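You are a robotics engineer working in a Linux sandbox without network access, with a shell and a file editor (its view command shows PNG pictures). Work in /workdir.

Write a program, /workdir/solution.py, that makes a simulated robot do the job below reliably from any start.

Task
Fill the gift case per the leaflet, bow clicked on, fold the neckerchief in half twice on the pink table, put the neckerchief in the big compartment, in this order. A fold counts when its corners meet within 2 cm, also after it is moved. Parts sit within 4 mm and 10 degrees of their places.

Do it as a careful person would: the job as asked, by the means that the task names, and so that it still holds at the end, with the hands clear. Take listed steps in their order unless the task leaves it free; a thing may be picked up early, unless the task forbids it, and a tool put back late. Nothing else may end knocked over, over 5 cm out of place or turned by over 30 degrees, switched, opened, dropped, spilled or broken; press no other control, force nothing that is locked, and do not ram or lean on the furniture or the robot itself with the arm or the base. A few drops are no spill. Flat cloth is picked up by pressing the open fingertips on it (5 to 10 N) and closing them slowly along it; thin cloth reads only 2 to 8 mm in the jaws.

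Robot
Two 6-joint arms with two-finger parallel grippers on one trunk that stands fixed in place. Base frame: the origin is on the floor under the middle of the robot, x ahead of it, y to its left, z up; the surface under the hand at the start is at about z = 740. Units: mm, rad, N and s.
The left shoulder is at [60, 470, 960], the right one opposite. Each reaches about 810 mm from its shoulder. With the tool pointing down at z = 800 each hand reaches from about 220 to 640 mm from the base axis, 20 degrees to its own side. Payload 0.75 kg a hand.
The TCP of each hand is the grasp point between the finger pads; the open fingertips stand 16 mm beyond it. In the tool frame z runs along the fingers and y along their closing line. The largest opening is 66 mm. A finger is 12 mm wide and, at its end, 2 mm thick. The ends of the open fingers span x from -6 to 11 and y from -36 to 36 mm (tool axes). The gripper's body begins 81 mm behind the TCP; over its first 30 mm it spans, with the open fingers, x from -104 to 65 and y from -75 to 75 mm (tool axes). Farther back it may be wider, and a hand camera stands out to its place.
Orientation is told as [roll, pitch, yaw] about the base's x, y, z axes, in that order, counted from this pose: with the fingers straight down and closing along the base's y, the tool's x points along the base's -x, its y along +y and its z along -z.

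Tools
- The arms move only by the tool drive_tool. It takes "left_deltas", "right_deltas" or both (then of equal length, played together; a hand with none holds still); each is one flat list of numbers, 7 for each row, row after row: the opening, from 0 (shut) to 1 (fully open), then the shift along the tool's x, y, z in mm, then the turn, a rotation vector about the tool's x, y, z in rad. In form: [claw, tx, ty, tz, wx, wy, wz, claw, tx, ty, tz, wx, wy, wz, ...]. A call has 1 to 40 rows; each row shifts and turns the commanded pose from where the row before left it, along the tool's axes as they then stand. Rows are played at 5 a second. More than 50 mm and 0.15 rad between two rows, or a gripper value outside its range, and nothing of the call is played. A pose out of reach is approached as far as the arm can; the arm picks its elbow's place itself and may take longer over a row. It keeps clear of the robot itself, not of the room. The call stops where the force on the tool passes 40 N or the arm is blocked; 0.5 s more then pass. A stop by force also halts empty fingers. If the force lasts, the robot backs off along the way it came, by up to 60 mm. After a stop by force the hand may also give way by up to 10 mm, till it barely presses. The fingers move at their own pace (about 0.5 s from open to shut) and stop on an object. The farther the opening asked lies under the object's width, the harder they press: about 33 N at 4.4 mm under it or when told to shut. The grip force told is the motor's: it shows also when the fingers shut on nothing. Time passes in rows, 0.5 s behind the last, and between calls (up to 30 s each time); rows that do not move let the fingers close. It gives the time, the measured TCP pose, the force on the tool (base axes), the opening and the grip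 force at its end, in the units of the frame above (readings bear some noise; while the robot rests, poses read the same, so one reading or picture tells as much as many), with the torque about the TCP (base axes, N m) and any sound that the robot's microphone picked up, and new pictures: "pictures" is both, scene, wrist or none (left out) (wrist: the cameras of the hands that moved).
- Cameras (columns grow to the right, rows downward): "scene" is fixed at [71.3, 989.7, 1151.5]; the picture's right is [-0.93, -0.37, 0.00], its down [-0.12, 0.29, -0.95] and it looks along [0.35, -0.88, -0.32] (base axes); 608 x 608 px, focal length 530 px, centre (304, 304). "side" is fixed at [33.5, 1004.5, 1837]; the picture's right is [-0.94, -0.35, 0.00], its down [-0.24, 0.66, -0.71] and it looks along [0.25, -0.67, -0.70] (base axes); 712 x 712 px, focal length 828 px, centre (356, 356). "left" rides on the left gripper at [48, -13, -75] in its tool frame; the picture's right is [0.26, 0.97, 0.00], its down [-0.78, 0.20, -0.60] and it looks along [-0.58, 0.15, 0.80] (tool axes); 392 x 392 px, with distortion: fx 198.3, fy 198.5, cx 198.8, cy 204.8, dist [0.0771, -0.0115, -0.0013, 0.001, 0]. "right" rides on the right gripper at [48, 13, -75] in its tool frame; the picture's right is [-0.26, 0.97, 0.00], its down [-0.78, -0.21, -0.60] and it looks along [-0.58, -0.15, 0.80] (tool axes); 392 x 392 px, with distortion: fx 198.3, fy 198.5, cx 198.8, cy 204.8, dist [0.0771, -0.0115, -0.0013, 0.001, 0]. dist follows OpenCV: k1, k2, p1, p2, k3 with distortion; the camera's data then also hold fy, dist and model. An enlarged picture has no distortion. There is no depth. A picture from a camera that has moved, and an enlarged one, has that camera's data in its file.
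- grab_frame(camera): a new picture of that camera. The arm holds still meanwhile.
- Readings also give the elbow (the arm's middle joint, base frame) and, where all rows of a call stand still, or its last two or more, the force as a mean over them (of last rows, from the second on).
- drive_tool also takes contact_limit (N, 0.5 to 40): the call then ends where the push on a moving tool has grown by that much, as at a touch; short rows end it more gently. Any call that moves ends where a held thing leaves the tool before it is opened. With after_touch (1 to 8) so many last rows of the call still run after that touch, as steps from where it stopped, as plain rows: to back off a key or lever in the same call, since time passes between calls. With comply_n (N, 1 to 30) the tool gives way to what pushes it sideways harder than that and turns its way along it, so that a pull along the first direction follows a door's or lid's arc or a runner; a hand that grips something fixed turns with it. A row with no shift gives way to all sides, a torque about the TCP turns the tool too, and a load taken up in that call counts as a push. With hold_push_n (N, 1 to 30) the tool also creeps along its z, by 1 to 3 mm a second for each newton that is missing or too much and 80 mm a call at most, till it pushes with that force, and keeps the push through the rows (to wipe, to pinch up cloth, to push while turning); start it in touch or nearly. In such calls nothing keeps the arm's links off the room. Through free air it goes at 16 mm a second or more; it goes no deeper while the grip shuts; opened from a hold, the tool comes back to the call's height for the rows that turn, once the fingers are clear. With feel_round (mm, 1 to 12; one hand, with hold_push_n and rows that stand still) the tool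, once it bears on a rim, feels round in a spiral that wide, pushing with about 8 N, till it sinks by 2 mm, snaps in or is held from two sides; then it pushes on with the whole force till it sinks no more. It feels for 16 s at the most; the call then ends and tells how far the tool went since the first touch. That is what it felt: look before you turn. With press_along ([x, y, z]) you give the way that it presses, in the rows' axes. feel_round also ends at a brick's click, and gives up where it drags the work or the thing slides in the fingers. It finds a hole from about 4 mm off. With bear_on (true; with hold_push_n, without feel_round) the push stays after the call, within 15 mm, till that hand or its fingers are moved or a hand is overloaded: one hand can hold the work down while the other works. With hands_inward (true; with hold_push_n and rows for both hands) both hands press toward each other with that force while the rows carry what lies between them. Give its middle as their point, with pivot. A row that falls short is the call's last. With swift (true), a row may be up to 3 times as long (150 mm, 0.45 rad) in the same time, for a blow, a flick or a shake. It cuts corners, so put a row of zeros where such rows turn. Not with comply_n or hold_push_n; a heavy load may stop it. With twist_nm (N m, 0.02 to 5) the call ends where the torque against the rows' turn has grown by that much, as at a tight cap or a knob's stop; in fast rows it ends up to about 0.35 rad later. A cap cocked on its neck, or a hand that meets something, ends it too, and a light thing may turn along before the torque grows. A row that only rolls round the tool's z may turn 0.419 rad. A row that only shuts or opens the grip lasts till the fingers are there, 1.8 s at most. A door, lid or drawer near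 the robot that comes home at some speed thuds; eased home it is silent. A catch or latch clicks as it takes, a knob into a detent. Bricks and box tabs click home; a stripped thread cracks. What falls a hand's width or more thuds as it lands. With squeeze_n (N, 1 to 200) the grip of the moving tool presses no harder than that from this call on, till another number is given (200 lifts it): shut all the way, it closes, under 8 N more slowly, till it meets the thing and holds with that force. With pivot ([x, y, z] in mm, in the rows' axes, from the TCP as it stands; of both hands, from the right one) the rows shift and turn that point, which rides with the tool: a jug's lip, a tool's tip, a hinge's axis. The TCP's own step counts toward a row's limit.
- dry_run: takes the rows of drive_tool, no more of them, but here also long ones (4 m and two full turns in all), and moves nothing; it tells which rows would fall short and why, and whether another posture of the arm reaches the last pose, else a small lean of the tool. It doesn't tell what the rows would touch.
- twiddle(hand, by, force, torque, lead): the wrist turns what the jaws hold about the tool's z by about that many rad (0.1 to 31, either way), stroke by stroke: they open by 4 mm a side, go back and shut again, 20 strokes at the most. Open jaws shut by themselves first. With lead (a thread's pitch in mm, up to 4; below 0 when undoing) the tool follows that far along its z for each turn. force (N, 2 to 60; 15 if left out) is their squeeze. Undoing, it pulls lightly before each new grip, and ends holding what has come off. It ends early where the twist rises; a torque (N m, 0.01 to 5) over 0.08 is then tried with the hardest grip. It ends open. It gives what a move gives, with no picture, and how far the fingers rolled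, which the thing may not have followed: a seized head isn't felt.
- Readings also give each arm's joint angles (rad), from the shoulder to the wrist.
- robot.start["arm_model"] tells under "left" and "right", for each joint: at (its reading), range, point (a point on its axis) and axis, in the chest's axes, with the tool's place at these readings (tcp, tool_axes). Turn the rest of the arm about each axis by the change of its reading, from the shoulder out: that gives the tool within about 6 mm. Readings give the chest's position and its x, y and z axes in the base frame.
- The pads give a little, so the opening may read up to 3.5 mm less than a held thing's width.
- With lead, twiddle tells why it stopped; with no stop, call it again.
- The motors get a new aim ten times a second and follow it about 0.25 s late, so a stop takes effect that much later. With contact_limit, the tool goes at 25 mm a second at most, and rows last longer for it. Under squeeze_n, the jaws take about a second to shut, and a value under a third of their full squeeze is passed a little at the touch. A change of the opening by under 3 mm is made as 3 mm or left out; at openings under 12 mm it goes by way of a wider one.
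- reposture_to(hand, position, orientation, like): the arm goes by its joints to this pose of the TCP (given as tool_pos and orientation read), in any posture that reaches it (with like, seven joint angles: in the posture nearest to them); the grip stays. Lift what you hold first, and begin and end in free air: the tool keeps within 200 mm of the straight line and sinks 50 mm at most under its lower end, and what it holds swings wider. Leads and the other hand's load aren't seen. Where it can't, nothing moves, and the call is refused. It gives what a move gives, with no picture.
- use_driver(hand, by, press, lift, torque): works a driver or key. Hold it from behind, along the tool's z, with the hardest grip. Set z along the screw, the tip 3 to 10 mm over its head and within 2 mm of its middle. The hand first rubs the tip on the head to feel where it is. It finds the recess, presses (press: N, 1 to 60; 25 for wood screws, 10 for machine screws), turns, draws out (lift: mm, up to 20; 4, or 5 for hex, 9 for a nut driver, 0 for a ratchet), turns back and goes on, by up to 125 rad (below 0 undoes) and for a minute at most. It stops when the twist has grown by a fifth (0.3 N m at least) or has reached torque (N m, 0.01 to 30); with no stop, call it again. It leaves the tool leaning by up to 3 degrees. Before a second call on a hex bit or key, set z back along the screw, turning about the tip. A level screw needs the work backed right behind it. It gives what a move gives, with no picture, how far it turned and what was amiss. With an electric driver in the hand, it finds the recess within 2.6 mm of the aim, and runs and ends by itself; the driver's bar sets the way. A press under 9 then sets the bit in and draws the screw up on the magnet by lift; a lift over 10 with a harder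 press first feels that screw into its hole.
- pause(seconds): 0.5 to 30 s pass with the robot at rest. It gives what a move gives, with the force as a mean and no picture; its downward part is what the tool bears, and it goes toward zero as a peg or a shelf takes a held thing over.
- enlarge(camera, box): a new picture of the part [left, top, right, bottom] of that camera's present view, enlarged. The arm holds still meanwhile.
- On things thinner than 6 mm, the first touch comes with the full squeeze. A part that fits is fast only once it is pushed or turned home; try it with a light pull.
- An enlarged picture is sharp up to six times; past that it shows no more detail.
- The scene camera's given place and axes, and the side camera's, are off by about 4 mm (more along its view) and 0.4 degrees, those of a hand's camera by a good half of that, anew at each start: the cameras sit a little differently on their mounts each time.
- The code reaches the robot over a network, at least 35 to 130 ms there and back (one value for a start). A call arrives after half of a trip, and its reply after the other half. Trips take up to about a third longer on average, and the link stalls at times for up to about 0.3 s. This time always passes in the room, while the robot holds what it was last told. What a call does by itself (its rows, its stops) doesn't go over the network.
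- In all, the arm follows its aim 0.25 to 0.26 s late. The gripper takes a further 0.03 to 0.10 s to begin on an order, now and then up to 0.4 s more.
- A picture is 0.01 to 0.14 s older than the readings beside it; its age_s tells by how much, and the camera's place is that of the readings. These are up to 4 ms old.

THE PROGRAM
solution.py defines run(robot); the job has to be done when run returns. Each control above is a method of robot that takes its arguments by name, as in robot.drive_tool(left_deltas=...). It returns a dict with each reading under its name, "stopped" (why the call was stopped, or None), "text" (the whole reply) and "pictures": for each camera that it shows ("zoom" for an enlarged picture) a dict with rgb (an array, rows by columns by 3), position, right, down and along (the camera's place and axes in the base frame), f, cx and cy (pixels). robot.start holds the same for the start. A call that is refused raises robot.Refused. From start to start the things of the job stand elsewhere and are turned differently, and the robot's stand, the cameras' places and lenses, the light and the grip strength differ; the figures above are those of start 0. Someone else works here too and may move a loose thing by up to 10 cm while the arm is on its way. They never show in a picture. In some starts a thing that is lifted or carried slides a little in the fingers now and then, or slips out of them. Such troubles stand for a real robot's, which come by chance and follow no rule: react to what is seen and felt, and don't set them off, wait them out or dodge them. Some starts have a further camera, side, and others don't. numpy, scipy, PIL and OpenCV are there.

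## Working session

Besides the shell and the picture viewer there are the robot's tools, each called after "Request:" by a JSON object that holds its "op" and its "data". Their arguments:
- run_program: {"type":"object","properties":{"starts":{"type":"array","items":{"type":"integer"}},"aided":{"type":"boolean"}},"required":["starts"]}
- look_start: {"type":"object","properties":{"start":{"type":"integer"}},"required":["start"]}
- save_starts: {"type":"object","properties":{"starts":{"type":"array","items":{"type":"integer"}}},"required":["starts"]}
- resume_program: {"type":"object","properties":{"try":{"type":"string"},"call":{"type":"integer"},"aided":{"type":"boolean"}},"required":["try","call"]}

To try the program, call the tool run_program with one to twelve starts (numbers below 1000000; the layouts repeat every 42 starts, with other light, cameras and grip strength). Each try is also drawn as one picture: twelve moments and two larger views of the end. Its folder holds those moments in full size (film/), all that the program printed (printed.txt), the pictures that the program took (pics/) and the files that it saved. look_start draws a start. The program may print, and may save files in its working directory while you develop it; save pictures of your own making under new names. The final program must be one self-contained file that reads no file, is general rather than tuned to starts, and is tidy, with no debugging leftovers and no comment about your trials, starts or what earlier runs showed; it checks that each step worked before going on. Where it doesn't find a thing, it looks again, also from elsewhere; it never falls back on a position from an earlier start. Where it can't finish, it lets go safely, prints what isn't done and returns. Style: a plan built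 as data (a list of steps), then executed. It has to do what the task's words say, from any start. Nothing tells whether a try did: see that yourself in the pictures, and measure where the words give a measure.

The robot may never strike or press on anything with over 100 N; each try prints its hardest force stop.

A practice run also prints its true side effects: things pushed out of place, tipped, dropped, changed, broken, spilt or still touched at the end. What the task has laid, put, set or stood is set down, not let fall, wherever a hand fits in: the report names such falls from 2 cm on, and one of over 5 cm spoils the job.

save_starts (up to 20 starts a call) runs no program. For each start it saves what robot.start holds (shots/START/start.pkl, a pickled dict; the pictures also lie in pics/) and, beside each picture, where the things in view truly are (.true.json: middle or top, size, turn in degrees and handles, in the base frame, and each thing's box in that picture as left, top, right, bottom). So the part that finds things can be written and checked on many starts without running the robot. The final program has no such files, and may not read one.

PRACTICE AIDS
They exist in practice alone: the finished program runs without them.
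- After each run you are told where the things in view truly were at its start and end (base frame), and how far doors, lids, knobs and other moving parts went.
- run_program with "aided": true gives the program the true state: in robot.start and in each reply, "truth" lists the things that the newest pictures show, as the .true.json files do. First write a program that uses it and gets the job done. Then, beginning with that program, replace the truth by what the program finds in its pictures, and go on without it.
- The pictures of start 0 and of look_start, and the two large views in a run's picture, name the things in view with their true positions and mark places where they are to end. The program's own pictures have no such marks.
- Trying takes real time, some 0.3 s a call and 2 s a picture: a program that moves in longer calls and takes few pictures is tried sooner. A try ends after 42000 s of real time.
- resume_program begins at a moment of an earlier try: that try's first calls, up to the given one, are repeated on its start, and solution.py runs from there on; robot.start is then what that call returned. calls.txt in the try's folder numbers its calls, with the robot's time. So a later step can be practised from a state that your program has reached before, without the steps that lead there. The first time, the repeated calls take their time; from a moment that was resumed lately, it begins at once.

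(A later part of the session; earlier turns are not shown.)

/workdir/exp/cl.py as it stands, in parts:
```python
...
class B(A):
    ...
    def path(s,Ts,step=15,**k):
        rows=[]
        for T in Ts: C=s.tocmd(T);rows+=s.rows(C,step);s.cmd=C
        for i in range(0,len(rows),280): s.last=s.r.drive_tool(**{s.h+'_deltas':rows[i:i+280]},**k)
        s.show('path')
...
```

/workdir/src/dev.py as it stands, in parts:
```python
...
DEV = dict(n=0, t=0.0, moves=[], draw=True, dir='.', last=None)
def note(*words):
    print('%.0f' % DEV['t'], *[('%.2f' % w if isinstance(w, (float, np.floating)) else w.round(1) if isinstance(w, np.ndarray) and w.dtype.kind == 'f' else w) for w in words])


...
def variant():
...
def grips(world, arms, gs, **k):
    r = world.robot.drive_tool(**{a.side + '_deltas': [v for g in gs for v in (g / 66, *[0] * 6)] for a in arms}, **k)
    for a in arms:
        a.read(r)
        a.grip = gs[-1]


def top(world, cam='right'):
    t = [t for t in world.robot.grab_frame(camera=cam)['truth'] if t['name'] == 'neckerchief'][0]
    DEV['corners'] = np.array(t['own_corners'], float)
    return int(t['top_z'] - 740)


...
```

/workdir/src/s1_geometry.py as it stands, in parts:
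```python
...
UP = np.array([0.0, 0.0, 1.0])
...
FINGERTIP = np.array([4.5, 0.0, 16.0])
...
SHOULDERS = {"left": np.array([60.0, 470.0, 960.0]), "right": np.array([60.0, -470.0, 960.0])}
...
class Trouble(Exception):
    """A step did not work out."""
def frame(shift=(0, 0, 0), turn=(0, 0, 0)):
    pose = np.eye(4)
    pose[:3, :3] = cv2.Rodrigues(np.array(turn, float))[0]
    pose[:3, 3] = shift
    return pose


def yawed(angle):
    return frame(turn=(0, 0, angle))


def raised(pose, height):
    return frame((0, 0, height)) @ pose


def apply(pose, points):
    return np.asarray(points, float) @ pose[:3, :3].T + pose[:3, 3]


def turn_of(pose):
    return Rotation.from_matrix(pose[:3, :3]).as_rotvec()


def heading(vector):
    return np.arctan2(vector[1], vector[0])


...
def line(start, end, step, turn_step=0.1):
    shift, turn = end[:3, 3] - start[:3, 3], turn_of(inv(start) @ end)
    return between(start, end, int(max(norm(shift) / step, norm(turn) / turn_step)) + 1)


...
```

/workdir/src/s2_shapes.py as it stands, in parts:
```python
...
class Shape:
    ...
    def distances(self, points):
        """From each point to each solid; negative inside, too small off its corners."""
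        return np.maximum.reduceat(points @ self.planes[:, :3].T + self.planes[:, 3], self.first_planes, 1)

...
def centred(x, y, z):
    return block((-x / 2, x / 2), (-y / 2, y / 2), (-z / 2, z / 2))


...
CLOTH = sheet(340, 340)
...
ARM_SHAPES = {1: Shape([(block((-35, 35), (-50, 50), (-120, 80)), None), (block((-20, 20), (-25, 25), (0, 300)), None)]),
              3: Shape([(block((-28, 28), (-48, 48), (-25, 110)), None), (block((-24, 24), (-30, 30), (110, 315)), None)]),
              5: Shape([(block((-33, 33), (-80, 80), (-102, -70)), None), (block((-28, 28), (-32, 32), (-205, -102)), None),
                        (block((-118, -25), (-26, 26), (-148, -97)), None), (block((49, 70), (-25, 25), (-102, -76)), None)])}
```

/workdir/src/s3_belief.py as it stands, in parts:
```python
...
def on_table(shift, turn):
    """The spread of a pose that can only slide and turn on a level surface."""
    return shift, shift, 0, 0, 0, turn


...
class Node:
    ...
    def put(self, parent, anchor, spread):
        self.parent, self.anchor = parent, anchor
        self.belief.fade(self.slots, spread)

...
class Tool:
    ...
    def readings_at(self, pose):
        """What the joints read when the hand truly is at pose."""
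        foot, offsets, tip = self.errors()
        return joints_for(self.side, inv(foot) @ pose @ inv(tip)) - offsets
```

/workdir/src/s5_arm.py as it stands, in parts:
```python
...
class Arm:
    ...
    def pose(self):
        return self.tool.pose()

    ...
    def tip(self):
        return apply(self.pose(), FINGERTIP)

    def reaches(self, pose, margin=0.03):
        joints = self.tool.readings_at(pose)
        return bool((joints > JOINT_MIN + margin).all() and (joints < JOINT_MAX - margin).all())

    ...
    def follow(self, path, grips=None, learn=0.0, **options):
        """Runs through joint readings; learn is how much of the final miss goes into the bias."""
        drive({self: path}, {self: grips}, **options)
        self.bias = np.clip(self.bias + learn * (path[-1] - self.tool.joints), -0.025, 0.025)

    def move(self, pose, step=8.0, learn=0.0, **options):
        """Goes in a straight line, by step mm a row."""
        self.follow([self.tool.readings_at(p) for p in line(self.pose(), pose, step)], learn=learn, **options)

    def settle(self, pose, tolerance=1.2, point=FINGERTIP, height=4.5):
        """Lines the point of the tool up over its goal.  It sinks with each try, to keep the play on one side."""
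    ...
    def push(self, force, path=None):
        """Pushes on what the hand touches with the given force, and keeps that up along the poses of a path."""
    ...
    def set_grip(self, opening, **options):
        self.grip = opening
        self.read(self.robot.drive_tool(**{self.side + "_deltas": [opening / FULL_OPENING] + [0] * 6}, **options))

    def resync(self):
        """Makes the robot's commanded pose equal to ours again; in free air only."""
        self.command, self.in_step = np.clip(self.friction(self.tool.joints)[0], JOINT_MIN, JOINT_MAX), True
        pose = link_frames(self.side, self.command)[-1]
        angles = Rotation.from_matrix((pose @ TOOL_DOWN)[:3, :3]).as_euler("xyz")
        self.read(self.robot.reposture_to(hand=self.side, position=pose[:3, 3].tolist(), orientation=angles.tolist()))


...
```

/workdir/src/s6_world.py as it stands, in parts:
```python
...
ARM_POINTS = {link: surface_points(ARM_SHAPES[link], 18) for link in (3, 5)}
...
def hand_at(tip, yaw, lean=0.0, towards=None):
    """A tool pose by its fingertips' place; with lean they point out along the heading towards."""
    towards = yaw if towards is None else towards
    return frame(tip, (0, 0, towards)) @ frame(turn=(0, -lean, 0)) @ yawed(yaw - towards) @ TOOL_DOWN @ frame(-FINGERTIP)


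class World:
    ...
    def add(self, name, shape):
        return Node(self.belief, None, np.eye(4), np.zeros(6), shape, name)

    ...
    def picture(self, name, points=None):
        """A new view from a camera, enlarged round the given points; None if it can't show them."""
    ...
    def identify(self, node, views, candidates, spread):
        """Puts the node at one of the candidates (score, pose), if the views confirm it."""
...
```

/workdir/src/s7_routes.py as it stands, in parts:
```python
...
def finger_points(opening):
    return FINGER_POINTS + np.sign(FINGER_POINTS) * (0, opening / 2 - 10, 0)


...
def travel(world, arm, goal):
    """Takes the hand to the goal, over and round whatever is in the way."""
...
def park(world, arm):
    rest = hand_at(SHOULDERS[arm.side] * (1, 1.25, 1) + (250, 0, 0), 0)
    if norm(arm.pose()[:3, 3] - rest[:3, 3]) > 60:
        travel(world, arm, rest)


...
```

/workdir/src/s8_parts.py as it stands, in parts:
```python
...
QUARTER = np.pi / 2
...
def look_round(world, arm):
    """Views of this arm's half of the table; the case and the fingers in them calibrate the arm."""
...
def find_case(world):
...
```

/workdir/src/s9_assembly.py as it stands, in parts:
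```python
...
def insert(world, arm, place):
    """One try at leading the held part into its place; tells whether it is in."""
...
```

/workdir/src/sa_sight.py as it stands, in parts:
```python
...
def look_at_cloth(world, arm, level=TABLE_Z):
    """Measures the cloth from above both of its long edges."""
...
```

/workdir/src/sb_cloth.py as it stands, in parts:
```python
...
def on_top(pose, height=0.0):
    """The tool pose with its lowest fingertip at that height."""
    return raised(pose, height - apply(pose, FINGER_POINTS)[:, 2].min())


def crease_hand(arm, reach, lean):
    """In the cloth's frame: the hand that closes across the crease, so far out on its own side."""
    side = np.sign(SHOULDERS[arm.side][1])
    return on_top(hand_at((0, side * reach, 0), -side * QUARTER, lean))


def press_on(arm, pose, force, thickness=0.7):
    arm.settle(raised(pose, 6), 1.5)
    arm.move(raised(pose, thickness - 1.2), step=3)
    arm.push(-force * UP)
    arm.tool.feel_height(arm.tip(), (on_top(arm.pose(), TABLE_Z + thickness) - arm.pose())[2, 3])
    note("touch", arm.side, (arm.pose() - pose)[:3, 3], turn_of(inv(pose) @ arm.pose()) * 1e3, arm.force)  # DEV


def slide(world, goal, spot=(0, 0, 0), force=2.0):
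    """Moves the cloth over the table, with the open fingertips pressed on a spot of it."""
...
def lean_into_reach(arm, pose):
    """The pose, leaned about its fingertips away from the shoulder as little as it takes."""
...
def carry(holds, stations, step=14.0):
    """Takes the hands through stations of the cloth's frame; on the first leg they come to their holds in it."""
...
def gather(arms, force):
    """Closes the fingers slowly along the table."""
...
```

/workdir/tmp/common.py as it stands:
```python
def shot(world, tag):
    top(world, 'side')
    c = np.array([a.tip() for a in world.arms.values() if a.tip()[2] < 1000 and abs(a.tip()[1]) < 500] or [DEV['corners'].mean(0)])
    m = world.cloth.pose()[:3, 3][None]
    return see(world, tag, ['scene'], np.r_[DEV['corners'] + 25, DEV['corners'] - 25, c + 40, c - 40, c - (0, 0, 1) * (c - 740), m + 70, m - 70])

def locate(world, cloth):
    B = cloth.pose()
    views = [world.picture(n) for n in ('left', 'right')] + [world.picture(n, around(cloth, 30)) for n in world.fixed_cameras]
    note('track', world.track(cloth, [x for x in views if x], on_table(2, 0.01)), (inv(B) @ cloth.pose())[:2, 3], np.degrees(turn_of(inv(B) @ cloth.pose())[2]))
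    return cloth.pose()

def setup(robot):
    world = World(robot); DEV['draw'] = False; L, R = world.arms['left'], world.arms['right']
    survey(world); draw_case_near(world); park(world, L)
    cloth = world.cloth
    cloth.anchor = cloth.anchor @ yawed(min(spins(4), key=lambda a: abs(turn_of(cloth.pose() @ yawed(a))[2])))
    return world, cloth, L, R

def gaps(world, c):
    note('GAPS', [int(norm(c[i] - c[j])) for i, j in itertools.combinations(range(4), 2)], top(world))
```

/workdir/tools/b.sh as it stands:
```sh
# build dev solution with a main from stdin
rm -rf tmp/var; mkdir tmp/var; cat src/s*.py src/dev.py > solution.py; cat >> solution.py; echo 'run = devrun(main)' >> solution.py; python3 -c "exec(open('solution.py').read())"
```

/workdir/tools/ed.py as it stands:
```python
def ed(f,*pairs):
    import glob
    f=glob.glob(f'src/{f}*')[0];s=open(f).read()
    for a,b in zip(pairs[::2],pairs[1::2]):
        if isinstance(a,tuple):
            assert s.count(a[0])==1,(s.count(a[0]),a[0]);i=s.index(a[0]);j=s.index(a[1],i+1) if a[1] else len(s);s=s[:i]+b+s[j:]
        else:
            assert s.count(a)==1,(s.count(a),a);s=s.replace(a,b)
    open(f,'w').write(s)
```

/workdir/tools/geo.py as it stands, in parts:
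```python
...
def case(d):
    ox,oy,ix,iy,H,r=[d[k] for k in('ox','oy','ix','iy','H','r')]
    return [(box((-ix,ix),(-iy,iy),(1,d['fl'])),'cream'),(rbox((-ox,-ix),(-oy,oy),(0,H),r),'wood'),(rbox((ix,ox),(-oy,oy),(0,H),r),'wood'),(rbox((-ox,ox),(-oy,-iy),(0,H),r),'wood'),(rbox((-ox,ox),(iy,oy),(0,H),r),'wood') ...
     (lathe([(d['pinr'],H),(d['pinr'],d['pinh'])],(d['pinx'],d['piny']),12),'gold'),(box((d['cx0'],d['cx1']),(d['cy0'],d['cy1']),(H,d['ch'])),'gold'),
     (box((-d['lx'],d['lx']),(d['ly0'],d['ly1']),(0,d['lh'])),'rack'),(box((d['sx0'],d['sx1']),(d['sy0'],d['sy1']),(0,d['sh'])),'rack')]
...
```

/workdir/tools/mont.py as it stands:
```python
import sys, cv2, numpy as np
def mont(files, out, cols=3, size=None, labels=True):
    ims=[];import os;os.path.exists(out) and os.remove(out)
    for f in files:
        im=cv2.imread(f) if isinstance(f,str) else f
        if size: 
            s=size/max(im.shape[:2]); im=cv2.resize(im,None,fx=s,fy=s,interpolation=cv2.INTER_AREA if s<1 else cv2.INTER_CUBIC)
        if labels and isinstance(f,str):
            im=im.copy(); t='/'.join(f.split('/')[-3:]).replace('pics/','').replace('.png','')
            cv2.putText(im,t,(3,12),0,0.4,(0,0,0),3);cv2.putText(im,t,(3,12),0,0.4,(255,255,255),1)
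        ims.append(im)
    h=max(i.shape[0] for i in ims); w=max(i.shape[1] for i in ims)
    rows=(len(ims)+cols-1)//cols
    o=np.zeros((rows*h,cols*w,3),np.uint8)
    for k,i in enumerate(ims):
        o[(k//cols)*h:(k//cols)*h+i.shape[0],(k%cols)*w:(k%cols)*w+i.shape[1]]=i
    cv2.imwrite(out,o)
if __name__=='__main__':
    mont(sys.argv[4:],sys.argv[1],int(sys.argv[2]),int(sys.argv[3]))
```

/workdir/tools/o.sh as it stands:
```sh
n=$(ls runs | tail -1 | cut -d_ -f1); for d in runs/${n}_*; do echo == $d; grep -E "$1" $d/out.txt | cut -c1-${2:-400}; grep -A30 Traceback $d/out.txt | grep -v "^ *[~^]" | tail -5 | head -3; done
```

```bash
cd /workdir; sh tools/o.sh 'TEST|GAPS|OUTL|SEE .(tent|free)|STOP' 130
```

```text
== runs/040_start1
140 TEST 1 ['left', 'right'] [0.0, 2.1] [0.0, 1.8] 1
160 TEST 1 ['left'] [1.8] [1.8] 17
161 SEE 1tent [[336, -71, 0], [291, -408, 0], [529, -426, 0], [532, -87, 0]] 0.67 71.00 [1.8, 1.8] {}
179 SEE 1free [[376, -71, 1], [343, -409, 1], [322, -421, 0], [331, -81, 0]] 0.48 19.00 [17.7, 17.9] {}
179 GAPS [339, 354, 46, 24, 328, 340] 19
191 OUTLINE [ 401.  -250.1] -91.99 [334.  148.9] [350.5 157.6] 0.94
215 OUTLINE [ 429.7 -215.7] -0.77 [331.8 149. ] [157.6 350.5] 0.93
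236 OUTLINE [ 414.3 -163.3] -0.03 [333.8 147.8] [156. 352.] 0.94
281 TEST 2 ['left', 'right'] [2.3, 1.8] [2.3, 1.8] 46
283 SEE 2tent [[285, -197, 1], [515, -211, 1], [521, -240, 0], [298, -241, 0]] 0.33 89.00 [2.3, 1.8] {}
301 SEE 2free [[321, -184, 2], [364, -208, 0], [336, -228, 0], [329, -231, 1]] 0.22 29.00 [18.2, 17.9] {}
301 GAPS [49, 46, 47, 34, 41, 7] 29
312 OUTLINE [ 418.5 -162.6] -4.44 [162.4 147.4] [152.9 185.6] 0.85
330 OUTLINE [ 354.  -160.8] 0.24 [168.5 147.9] [152. 184.] 0.86
353 TEST 3 ['right'] [1.8] [1.8] 26
373 SEE 3free [[287, 43, 57], [347, -12, 27], [363, 28, 6], [245, 65, 51]] 0.19 72.00 [18.2, 17.9] {}
373 GAPS [86, 92, 47, 47, 130, 131] 72
  File "solution.py", line 1545, in edge_of
    raise Trouble("an edge of the neckerchief is hidden")
<run_path>.Trouble: an edge of the neckerchief is hidden
== runs/040_start3
151 STOP ['stopped in row 5 (right hand): the held thing left the tool; the commanded pose is now the measured one']
151 TEST 1 ['left', 'right'] [2.1, 0.0] [1.8, 0.0] 1
170 TEST 1 ['right'] [1.8] [1.8] 3
172 SEE 1tent [[289, -93, 0], [317, -432, 0], [510, -426, 0], [508, -86, 0]] 0.64 52.00 [1.8, 1.8] {}
190 SEE 1free [[331, -91, 0], [347, -430, 1], [356, -430, 0], [347, -90, 0]] 0.43 9.00 [17.7, 17.7] {}
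190 GAPS [339, 339, 16, 9, 340, 340] 9
203 OUTLINE [ 406.6 -257.9] -87.32 [333.6 138.9] [144.9 340.1] 0.95
228 OUTLINE [ 428.3 -214.6] -3.27 [332.6 138.5] [144.5 340.5] 0.95
250 OUTLINE [ 411.7 -163.7] -2.75 [333.8 139. ] [145.2 340.7] 0.94
299 TEST 2 ['left', 'right'] [2.3, 2.1] [2.3, 2.1] 18
301 SEE 2tent [[292, -230, 0], [515, -243, 0], [527, -226, 0], [292, -210, 0]] 0.30 65.00 [2.3, 2.1] {}
319 SEE 2free [[333, -226, 0], [352, -235, 0], [330, -207, 0], [331, -206, 1]] 0.20 24.00 [18.2, 17.9] {}
319 GAPS [21, 19, 20, 35, 35, 1] 24
330 OUTLINE [ 404.7 -162.7] 1.11 [143.9 143.6] [151.3 151.4] 0.93
349 OUTLINE [ 353.8 -157.5] 0.06 [142.7 143.9] [152.2 151.4] 0.92
392 TEST 3 ['left', 'right'] [0.0, 2.3] [0.0, 2.1] 22
412 TEST 3 ['left'] [2.6] [2.6] 48
432 SEE 3free [[321, 18, 16], [347, -2, 6], [319, 30, 16], [321, 43, 16]] 0.14 37.00 [17.7, 18.2] {}
432 GAPS [34, 12, 25, 43, 52, 13] 37
447 OUTLINE [378.   64.3] -2.31 [107.  133.6] [138.8 119.1] 0.84
465 GAPS [39, 11, 24, 45, 54, 15] 33
467 GAPS [39, 10, 24, 41, 49, 14] 33
469 GAPS [42, 11, 20, 37, 45, 14] 35
474 GAPS [41, 10, 22, 37, 47, 15] 36
```

```bash
cd /workdir; ls runs/040_start3/*.jpg | xargs -n1 basename | tr '\n' ' '; python3 tools/mont.py tmp/m.png 5 320 $(ls runs/040_start3/c*.jpg | sed -n '2,14p;17p') $(ls runs/040_start1/c*.jpg | sed -n '2p;5p;7p;10p;12,13p')
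```

```text
c01_1flat.jpg c02_1held.jpg c03_1tent.jpg c04_1hang.jpg c05_1free.jpg c09_2flat.jpg c10_2held.jpg c11_2tent.jpg c12_2hang.jpg c13_2free.jpg c16_3held.jpg c17_3hang.jpg c18_3free.jpg c20_sq0.jpg c21_sq10.jpg c22_sq20.jpg c23_end.jpg s06.jpg s07.jpg s08.jpg s14.jpg s15.jpg s19.jpg 
```

View /workdir/tmp/m.png

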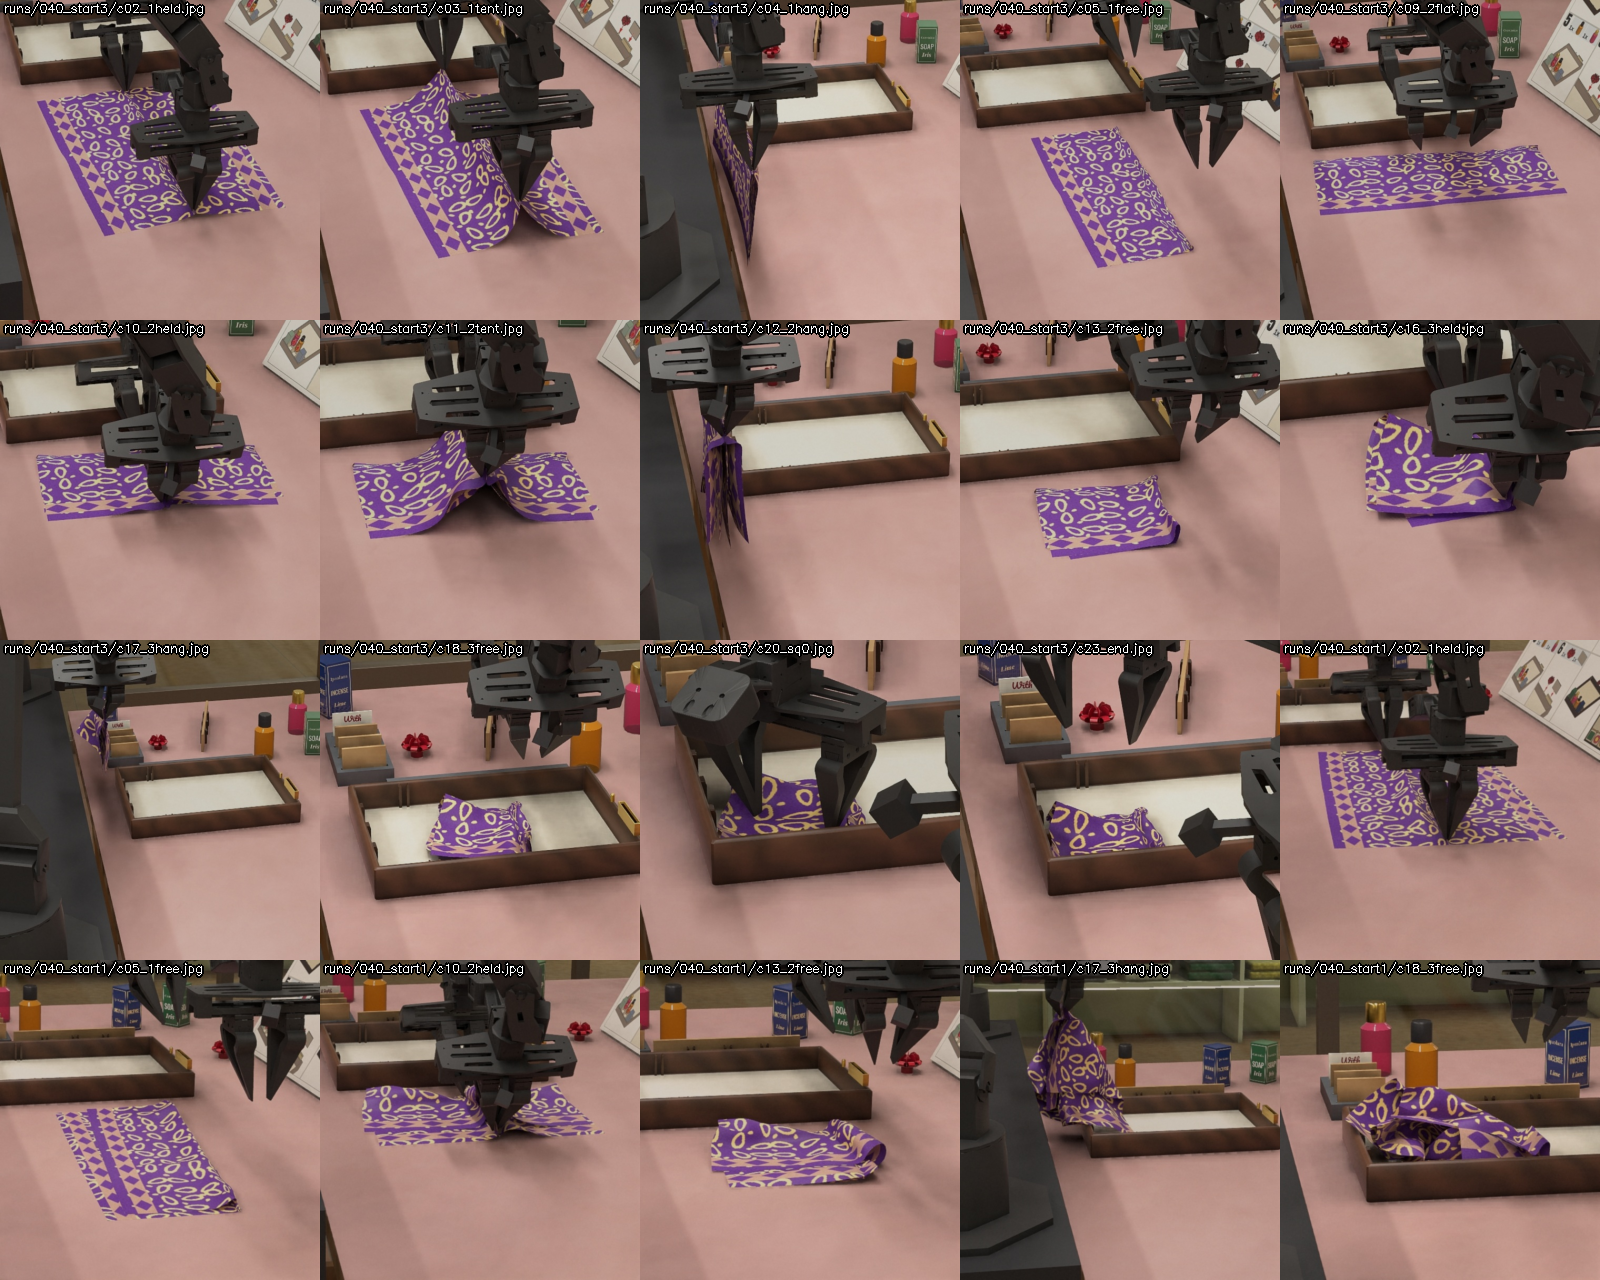

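```bash
cd /workdir; cat >> tmp/common.py <<'E'

def quick(robot, at=(410, -380)):
    world = World(robot); DEV['draw'] = False
    L, R = world.arms['left'], world.arms['right']
    for a in (L, R): a.resync()
    find_case(world); views = look_round(world, R)
    def true():
        top(world, 'side'); c = DEV['corners']
        return frame((*c.mean(0)[:2], 740), (0, 0, heading(c[2] - c[1] + c[3] - c[0])))
    cloth = world.cloth = world.add('neckerchief', CLOTH); world.identify(cloth, views + [world.picture(n) for n in world.fixed_cameras], [(1, true())], on_table(8, 0.03))
    slide(world, frame((*at, 740))); R.move(raised(R.pose(), 130), step=25); locate(world, cloth)
    return world, cloth, cloth.pose() @ inv(true()), L, R

def wrist(world, arm, tag, r=45):
    view = world.picture(arm.side, arm.tip() + centred(2 * r, 2 * r, 2)); DEV['k'] = DEV.get('k', 0) + 1
    cv2.imwrite('w%02d_%s.jpg' % (DEV['k'], tag), np.uint8(np.clip(view.rgb[..., ::-1], 0, 255)))
E
cat > tmp/main14.py <<'E'
def main(robot):
    v = variant(); world, cloth, M, L, R = quick(robot); B = cloth.pose()
    def state(): t = top(world, 'side'); c = apply(inv(B) @ M, DEV['corners']); return t, int(c[2, 0] - c[1, 0])
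    if v == 1:
        for x, f, step in ((0, 2, 3), (-150, 8, 25)):
            top(world, 'side'); c = apply(inv(B) @ M, DEV['corners']); y = c[1, 1] + (c[2, 1] - c[1, 1]) * (x + 170) / 340
            P = frame(turn=(1.0, 0, 0)) @ hand_at((0, 0, 0), 0); pts = apply(P, finger_points(66)); low = pts[pts[:, 2].argmin()]
            P = B @ frame((x, y - 10 - low[1], -low[2])) @ P
            travel(world, R, raised(P, 40)); R.settle(raised(P, 6), 2); R.move(raised(P, -0.5), step=3); R.push(-f * UP)
            for k in (1, 2):
                R.push(-f * UP, line(frame((0, 25 * k - 25, 0)) @ P, frame((0, 25 * k, 0)) @ P, step)); wrist(world, R, 'scoop')
                note('TEST scoop', x, f, state(), apply(inv(B) @ M, DEV['corners']).round().tolist(), R.force)
            R.move(raised(R.pose(), 60))
        return
    for f, lean, rows in ((6, 0, 2), (16, 0, 2), (26, 0, 2), (16, 0.5, 2), (6, 0, 0), (16, 0, 0)):
        P = B @ crease_hand(R, 150, lean); out = [state()]
        try:
            R.grip = 66; R.move(raised(P, 25), step=20); R.resync(); press_on(R, P, 4); R.push(-f * UP); F = R.force[2]
            for op in ((58, 50, 42, 34, 26) if rows else (44,)):
                grips(world, [R], [op + 4, op][1 - bool(rows):], squeeze_n=200); out.append((op, *state()))
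                if out[-1][1] > out[0][0] + 2: break
            for o in np.arange(op + 4, 69, 4): grips(world, [R], [min(o, 66)])
            out.append(('re', R.force[2], *state())); R.move(raised(R.pose(), 15))
        except Trouble: out.append('stop')
        note('TEST', f, lean, rows, F, out, state())
E
cat tmp/common.py tmp/main14.py | sh tools/b.sh
```

```text
(no output)
```

Request:
{"op": "run_program", "data": {"starts": [1,3], "aided": true}}

```text
start 1: the program ran to its end; ended at 72 s after 52 calls; force stops 1, the hardest at 46 N; side effects: wg scarf is still touched; picture: runs/041_start1/film.png
truly, at the start (base frame, mm): long divider middle [415.0, 202.0, 765.0], turned 0.0 degrees; short divider middle [285.0, 333.0, 765.0], turned -90.0 degrees; short divider middle [285.0, 297.0, 765.0], turned -90.0 degrees; short divider middle [285.0, 261.0, 765.0], turned -90.0 degrees; greeting card middle [285.0, 369.0, 767.0], turned 0.0 degrees; soap box middle [642.0, 387.0, 779.0], turned -51.0 degrees; rose water bottle middle [327.0, 462.0, 785.0], turned -22.0 degrees; amber oil bottle middle [364.0, 338.0, 785.0], turned 147.0 degrees; incense box middle [543.0, 365.0, 779.0], turned -153.0 degrees; red bow middle [650.0, 154.0, 752.0], turned 178.0 degrees; neckerchief middle [415.0, -256.0, 740.0], its own corners [[257.0, -75.0, 740.0], [234.0, -414.0, 740.0], [573.0, -437.0, 740.0], [596.0, -98.0, 740.0]], 100% lying open; pink table top [580.0, -70.0, 740.0], turned -90.0 degrees; big compartment top [447.0, 45.0, 746.0], turned -90.0 degrees; gift case middle [415.0, 45.0, 765.0], turned -90.0 degrees
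truly, at the end (base frame, mm): long divider middle [415.0, 202.0, 765.0], turned 0.0 degrees; short divider middle [285.0, 333.0, 765.0], turned -90.0 degrees; short divider middle [285.0, 297.0, 765.0], turned -90.0 degrees; short divider middle [285.0, 261.0, 765.0], turned -90.0 degrees; greeting card middle [285.0, 369.0, 767.0], turned 0.0 degrees; soap box middle [642.0, 387.0, 779.0], turned -51.0 degrees; rose water bottle middle [327.0, 462.0, 785.0], turned -22.0 degrees; amber oil bottle middle [364.0, 338.0, 785.0], turned 147.0 degrees; incense box middle [543.0, 365.0, 779.0], turned -153.0 degrees; red bow middle [650.0, 154.0, 752.0], turned 178.0 degrees; neckerchief middle [412.0, -365.0, 740.0], its own corners [[248.0, -189.0, 740.0], [241.0, -529.0, 740.0], [573.0, -542.0, 740.0], [588.0, -202.0, 740.0]], 100% lying open; pink table top [580.0, -70.0, 740.0], turned -90.0 degrees; big compartment top [447.0, 45.0, 746.0], turned -90.0 degrees

start 3: the program ran to its end; ended at 183 s after 171 calls; force stops 0; side effects: none; picture: runs/041_start3/film.png
truly, at the start (base frame, mm): long divider middle [468.0, 384.0, 759.0], turned -105.0 degrees; short divider middle [285.0, 333.0, 765.0], turned -90.0 degrees; short divider middle [285.0, 297.0, 765.0], turned -90.0 degrees; short divider middle [285.0, 261.0, 765.0], turned -90.0 degrees; greeting card middle [285.0, 369.0, 767.0], turned 0.0 degrees; soap box middle [658.0, 245.0, 779.0], turned 167.0 degrees; rose water bottle middle [659.0, 353.0, 785.0], turned -116.0 degrees; amber oil bottle middle [554.0, 239.0, 785.0], turned -101.0 degrees; incense box middle [275.0, 497.0, 779.0], turned 113.0 degrees; red bow middle [359.0, 325.0, 752.0], turned -66.0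 degrees; neckerchief middle [482.0, -276.0, 740.0], its own corners [[321.0, -97.0, 740.0], [303.0, -437.0, 740.0], [643.0, -455.0, 740.0], [661.0, -115.0, 740.0]], 100% lying open; pink table top [580.0, -70.0, 740.0], turned -90.0 degrees; big compartment top [447.0, 45.0, 746.0], turned -90.0 degrees; gift case middle [415.0, 45.0, 765.0], turned -90.0 degrees
truly, at the end (base frame, mm): long divider middle [468.0, 384.0, 759.0], turned -105.0 degrees; short divider middle [285.0, 333.0, 765.0], turned -90.0 degrees; short divider middle [285.0, 297.0, 765.0], turned -90.0 degrees; short divider middle [285.0, 261.0, 765.0], turned -90.0 degrees; greeting card middle [285.0, 369.0, 767.0], turned 0.0 degrees; soap box middle [658.0, 245.0, 779.0], turned 167.0 degrees; rose water bottle middle [659.0, 353.0, 785.0], turned -116.0 degrees; amber oil bottle middle [554.0, 239.0, 785.0], turned -101.0 degrees; incense box middle [275.0, 497.0, 779.0], turned 113.0 degrees; red bow middle [359.0, 325.0, 752.0], turned -66.0 degrees; neckerchief middle [415.0, -399.0, 741.0], its own corners [[242.0, -239.0, 740.0], [282.0, -576.0, 740.0], [560.0, -572.0, 740.0], [581.0, -233.0, 740.0]], 93% lying open; pink table top [580.0, -70.0, 740.0], turned -90.0 degrees; big compartment top [447.0, 45.0, 746.0], turned -90.0 degrees
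```

```bash
cd /workdir; sh tools/o.sh 'TEST|STOP' 230
```

```text
== runs/041_start1
56 TEST scoop 0 2 (0, 339) [[-170.0, 170.0, 0.0], [-169.0, -170.0, 0.0], [170.0, -170.0, 0.0], [170.0, 170.0, 0.0]] [ 0.7 -7.6  2.9]
59 TEST scoop 0 2 (0, 332) [[-171.0, 178.0, 0.0], [-167.0, -162.0, 0.0], [166.0, -162.0, 0.0], [170.0, 178.0, 0.0]] [ 1.9 -6.3  0.2]
71 TEST scoop -150 8 (0, 335) [[-170.0, 179.0, 0.0], [-169.0, -161.0, 0.0], [167.0, -162.0, 0.0], [170.0, 178.0, 0.0]] [ -6.2 -19.3  18.9]
72 STOP ['stopped in row 3 (right hand): the force on the tool passed its limit at 46 N (the readings are from after the stop); the commande']
  File "solution.py", line 842, in play
    raise Trouble("the arm was stopped")
<run_path>.Trouble: the arm was stopped
== runs/041_start3
79 TEST 6 0 2 14.00 [(0, 340), (58, 0, 337), (50, 0, 337), (42, 0, 336), (34, 0, 335), (26, 0, 328), ('re', np.float64(13.7), 0, 331)] (0, 332)
108 TEST 16 0 2 13.60 [(0, 332), (58, 0, 320), (50, 1, 311), (42, 0, 300), (34, 0, 291), (26, 0, 280), ('re', np.float64(17.3), 14, 291)] (15, 291)
128 TEST 26 0 2 18.00 [(15, 291), (58, 11, 286), (50, 17, 276), (42, 18, 266), ('re', np.float64(30.7), 12, 282)] (13, 282)
146 TEST 16 0.50 2 15.70 [(13, 282), (58, 15, 275), (50, 21, 264), ('re', np.float64(17.9), 13, 279)] (12, 280)
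166 TEST 6 0 0 10.40 [(12, 280), (44, 23, 257), ('re', np.float64(11.7), 16, 275)] (16, 276)
183 TEST 16 0 0 10.30 [(16, 276), (44, 28, 252), ('re', np.float64(14.4), 14, 277)] (15, 277)
```

```bash
cd /workdir; python3 - <<'E'
import cv2,numpy as np
from scipy.optimize import least_squares
from scipy.ndimage import map_coordinates as mc
def load(f):
    i=cv2.imread(f).astype(np.float32); s=np.clip((np.log(i[...,1]+20)-np.log(i[...,0]+20)+0.5)/0.9,0,1)
    dark=cv2.dilate(np.uint8((i[...,0]<95)&(i[...,2]<110)&(i[...,0]<i[...,1]*1.5)),np.ones((9,9)))
    return s,1-dark
for d,n in (('runs/039_start1',0),('runs/039_start3',0),('runs/039_start1',1)):
    a,ma=load(f'{d}/f{n}_0.png'); kx=np.arange(-48,49,4.); ky=np.array([2,20,40,62.]); 
    X,Y=np.meshgrid(np.arange(-47,47,.75),np.arange(3,61,.75)); ix=np.interp(X,kx,np.arange(len(kx))); iy=np.interp(Y,ky,np.arange(len(ky)))
    p=np.zeros((2,len(ky),len(kx)))
    for t in (1,2,3):
        b,mb=load(f'{d}/f{n}_{t}.png'); p[0]+= -3.6*np.clip(kx/25,-1,1)
        for sg in (6,2):
            A=mc(cv2.GaussianBlur(a,(0,0),sg),[(Y+10)*4,(X+60)*4],order=1); Bq=cv2.GaussianBlur(b,(0,0),sg); W=mc(ma,[(Y+10)*4,(X+60)*4],order=0)
            def at(q): return [(Y+mc(q[1],[iy,ix],order=1)+10)*4,(X+mc(q[0],[iy,ix],order=1)+60)*4]
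            W=W*mc(mb,at(p),order=0)
            def res(q):
                q=q.reshape(p.shape); return np.r_[((mc(Bq,at(q),order=1)-A)*W).ravel(),0.15*np.diff(q,2,axis=2).ravel(),0.15*np.diff(np.diff(q,axis=1),axis=2).ravel()]
            p=least_squares(res,p.ravel()+10,max_nfev=1).x.reshape(p.shape)-10 if 0 else least_squares(lambda q:res(q-100),p.ravel()+100,max_nfev=8,diff_step=5e-4).x.reshape(p.shape)-100
    np.set_printoptions(linewidth=200); print(d,n); print((kx[1:]-2).astype(int)); print((np.diff(p[0],axis=1)*25).round().astype(int))
E
```

```text
runs/039_start1 0
[-46 -42 -38 -34 -30 -26 -22 -18 -14 -10  -6  -2   2   6  10  14  18  22  26  30  34  38  42  46]
[[ -1  -4 -12 -25 -57 -49 -53 -50 -36 -12  -4   0  -5 -13 -25 -32 -33 -30 -31 -27 -19 -14 -12 -10]
 [  4   6  -1 -18 -67 -57 -63 -56 -35 -25 -10  -6 -19 -25 -33 -36 -33 -26 -23 -18 -13 -10  -9  -8]
 [ -2  -5 -14 -33 -74 -40 -21 -34 -38 -18  -4  -9 -27 -34 -37 -38 -29 -15  -9  -5  -3  -4  -4  -5]
 [ -5  -9 -16 -26 -29  -3  -7 -15 -16 -10  -7 -11 -23 -32 -36 -34 -24 -10  -3   0   1   1   0  -2]]
runs/039_start3 0
[-46 -42 -38 -34 -30 -26 -22 -18 -14 -10  -6  -2   2   6  10  14  18  22  26  30  34  38  42  46]
[[ -15  -17  -17  -25  -38  -41  -40  -57  -47  -38  -34  -34  -35  -30  -22  -19  -23  -30  -28  -19  -13   -9   -7   -6]
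 [  -6   -9  -17  -28  -37  -38  -46  -52  -64  -69  -55  -36  -45  -44  -38  -33  -28  -26  -21  -15  -11   -9   -7   -6]
 [ -31  -41  -60  -78  -84  -67  -38  -24  -64  -41  -54  -33  -38  -41  -40  -33  -21  -11   -9   -9   -9   -8   -8   -7]
 [ -47  -62  -99 -127  -96  -58  -38  -41  -64  -21   10  -10  -31  -40  -40  -33  -20   -8   -5   -7   -8   -8   -8   -7]]
runs/039_start1 1
[-46 -42 -38 -34 -30 -26 -22 -18 -14 -10  -6  -2   2   6  10  14  18  22  26  30  34  38  42  46]
[[ -1   1   3   7   9  17  15 -12 -46 -55 -94 -67 -71 -70 -51 -29 -31 -20 -18 -13  -9  -6  -5  -5]
 [ -2  -1  -1   2   2 -17 -23 -37 -23 -16 -49 -47 -62 -58 -56 -50 -46 -31 -19 -12  -8  -6  -5  -5]
 [ -4  -4  -5  -5  11 -38 -39 -25 -20   9 -38 -17 -45 -39 -47 -46 -37 -21 -10  -3  -2  -5  -6  -5]
 [ -6  -7 -12 -22 -25  11  14  -8 -24  -9   0 -21 -32 -31 -35 -32 -23 -13  -6  -1   0  -3  -5  -5]]
```

```bash
cd /workdir; python3 - <<'E'
import sys; sys.path.insert(0,'tools')
from ed import ed
ed('sb',('def lean_into_reach','def crease_holds'),'''def lean_into_reach(arm, pose):
    """The pose, leaned about the line of its fingertips away from the shoulder as little as it takes."""
    way = np.sign(pose[:2, 0] @ (pose[:3, 3] - SHOULDERS[arm.side])[:2])
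    for lean in np.arange(0, 1.0, 0.01):
        leaned = pose @ frame(FINGERTIP, (0, way * lean, 0)) @ frame(-FINGERTIP)
        if arm.reaches(leaned, 0.07):
            return leaned
    raise Trouble("out of reach")


''')
E
cat > tmp/main15.py <<'E'
def true(world):
    top(world, 'side'); return apply(DEV['M'], DEV['corners'])

def rel(world, F, holds, tag):
    c = apply(inv(F), true(world)); out = []
    for a in holds:
        d = c - apply(inv(F), a.tip()); out.append(d[norm(d, axis=1) < 80].round().astype(int).tolist())
    note('REL', tag, *out)

def straddle(world, A, holds, op, th, tag, f=12):
    todo = list(holds); dx = {a: 0 for a in holds}
    for k in range(4):
        for a in todo:
            P = on_top(lean_into_reach(a, raised(A @ frame((dx[a], 0, 0), (0, -0.8 * th / op, 0)) @ holds[a], 28)), 740)
            a.grip = op; a.move(raised(P, 28), step=15); a.resync(); press_on(a, P, f, 0.2); dx[a] += 14
        gather(todo, f); o = [a.tool.opening for a in todo]; t = top(world)
        for a in todo:
            try: a.move(lean_into_reach(a, raised(a.pose(), 15)), step=5)
            except Trouble: pass
            wrist(world, a, tag + a.side[0])
        note('TEST', tag, [a.side for a in todo], o, [a.tool.opening for a in todo], t); rel(world, A, holds, tag + 'held')
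        todo = [a for a in todo if a.tool.opening < 0.5]
        if not todo: break
    if todo: raise Trouble('no hold')

def fold(world, tag, inset, op):
    cloth = world.cloth; B = cloth.pose(); hx, hy = cloth.shape.high[:2]; L, R = world.arms['left'], world.arms['right']
    ins = {L: inset if tag == '1' else 21, R: inset}
    for lean in np.arange(0, 1, 0.02):
        holds = {L: crease_hand(L, hy - ins[L], max(0.35, lean - 0.2)), R: crease_hand(R, hy - ins[R], lean)}
        if ARM_SHAPES[5].distances(apply(inv(holds[L]) @ holds[R], ARM_POINTS[5])).min() > 14: break
    E = frame((-hx - 7 + op / 2, 0, 0))
    for a in (R, L):
        a.grip = op; travel(world, a, lean_into_reach(a, raised(B @ E @ holds[a], 70)))
    if tag == '1':
        B = locate(world, cloth); top(world, 'side'); c = DEV['corners']
        DEV['M'] = B @ inv(frame((*c.mean(0)[:2], 740), (0, 0, heading(c[2] - c[1] + c[3] - c[0]))))
    A = B @ E; rel(world, raised(A, 70), holds, tag + 'flat') if 0 else note('FLAT', apply(inv(B), true(world)).round().astype(int).tolist())
    straddle(world, A, holds, op, int(tag), tag)
    m = A @ frame((75, 0, 85))
    carry(holds, [A, raised(A, 50), raised(A, 175)], 10); shot(world, tag + 'up')
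    carry(holds, [raised(A, 175), m], 10); shot(world, tag + 'over'); rel(world, A, holds, tag + 'over')
    c = apply(inv(A), true(world)); c = c[c[:, 0].argsort()[2:]]; c = c[c[:, 1].argsort()]
    F = A @ (frame((*c.mean(0)[:2], 0), (0, 0, heading(c[1] - c[0]) - QUARTER)) if tag == '1' else frame((c[:, 0].mean(), c[:, 1].mean() + hy, 0)))
    N = F @ frame((-8, 0, 5 + 2 * int(tag))); carry(holds, [m, N], 8); rel(world, A, holds, tag + 'land')
    grips(world, holds, [16, 16])
    carry(holds, [N, N @ frame((25, 0, 3)), N @ frame((25, 0, 100))], 8)
    gaps(world, shot(world, tag + 'free')); note('END', apply(inv(F), true(world)).round().astype(int).tolist())
    cloth.put(None, F @ frame((-80, 0, 0), (0, 0, QUARTER * (tag == '1'))), np.zeros(6))
    park(world, L); look_at_cloth(world, R)

def stow(world):
    cloth = world.cloth; L, R = world.arms['left'], world.arms['right']; hx, hy = cloth.shape.high[:2]; K = world.case.pose()
    G = K @ frame((0, -107 - 50 - hx, 0), (0, 0, -QUARTER))
    for k in range(2):
        slide(world, G @ yawed(0.1 * turn_of(inv(cloth.pose()) @ G)[2]), force=1); look_at_cloth(world, R)
    gaps(world, shot(world, '3flat')); hx = cloth.shape.high[0]
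    A = cloth.pose() @ frame((-hx - 7 + 22, 0, 0)); holds = {R: crease_hand(R, 0, 0)}
    R.grip = 44; travel(world, R, raised(A @ holds[R], 60)); straddle(world, A, holds, 44, 3, '3', 6)
    at = lambda y, h: K @ frame((0, y, h), (0, 0, -QUARTER))
    def go(*st):
        ps = sum([line(a, b, 8) for a, b in zip(st, st[1:])], []); out = []
        for p in ps:
            out.append(next(q for l in np.arange(0, 1.2, 0.01) for q in [p @ frame(turn=(0, l, 0)) @ holds[R]] if R.reaches(q, 0.07)))
        R.follow([R.tool.readings_at(q) for q in out])
    go(raised(A, 15), at(-135, 62), at(-75, 58), at(-20, 45)); gaps(world, shot(world, '3over'))
    go(at(-20, 45), at(62, 18)); R.set_grip(16); go(at(62, 18), at(72, 30), at(60, 120)); gaps(world, shot(world, '3free'))

def main(robot):
    v = variant(); world, cloth, L, R = setup(robot); inset, op = [(21, 40), (42, 40), (32, 40), (21, 50)][v]
    corner = frame((250, -130, 740), (0, 0, 0.2))
    goal = corner @ frame((170, -170, 0)); slide(world, goal @ yawed(0.3 * turn_of(inv(cloth.pose()) @ goal)[2]))
    fold(world, '1', inset, op)
    slide(world, frame((430, -260, 740)), (120, -15, 0)); look_at_cloth(world, R)
    goal = corner @ frame(cloth.shape.high * (1, -1, 0)); slide(world, goal @ yawed(0.2 * turn_of(inv(cloth.pose()) @ goal)[2])); look_at_cloth(world, R)
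    fold(world, '2', inset, op)
    stow(world)
E
cat tmp/common.py tmp/main15.py | sh tools/b.sh
```

```text
(no output)
```

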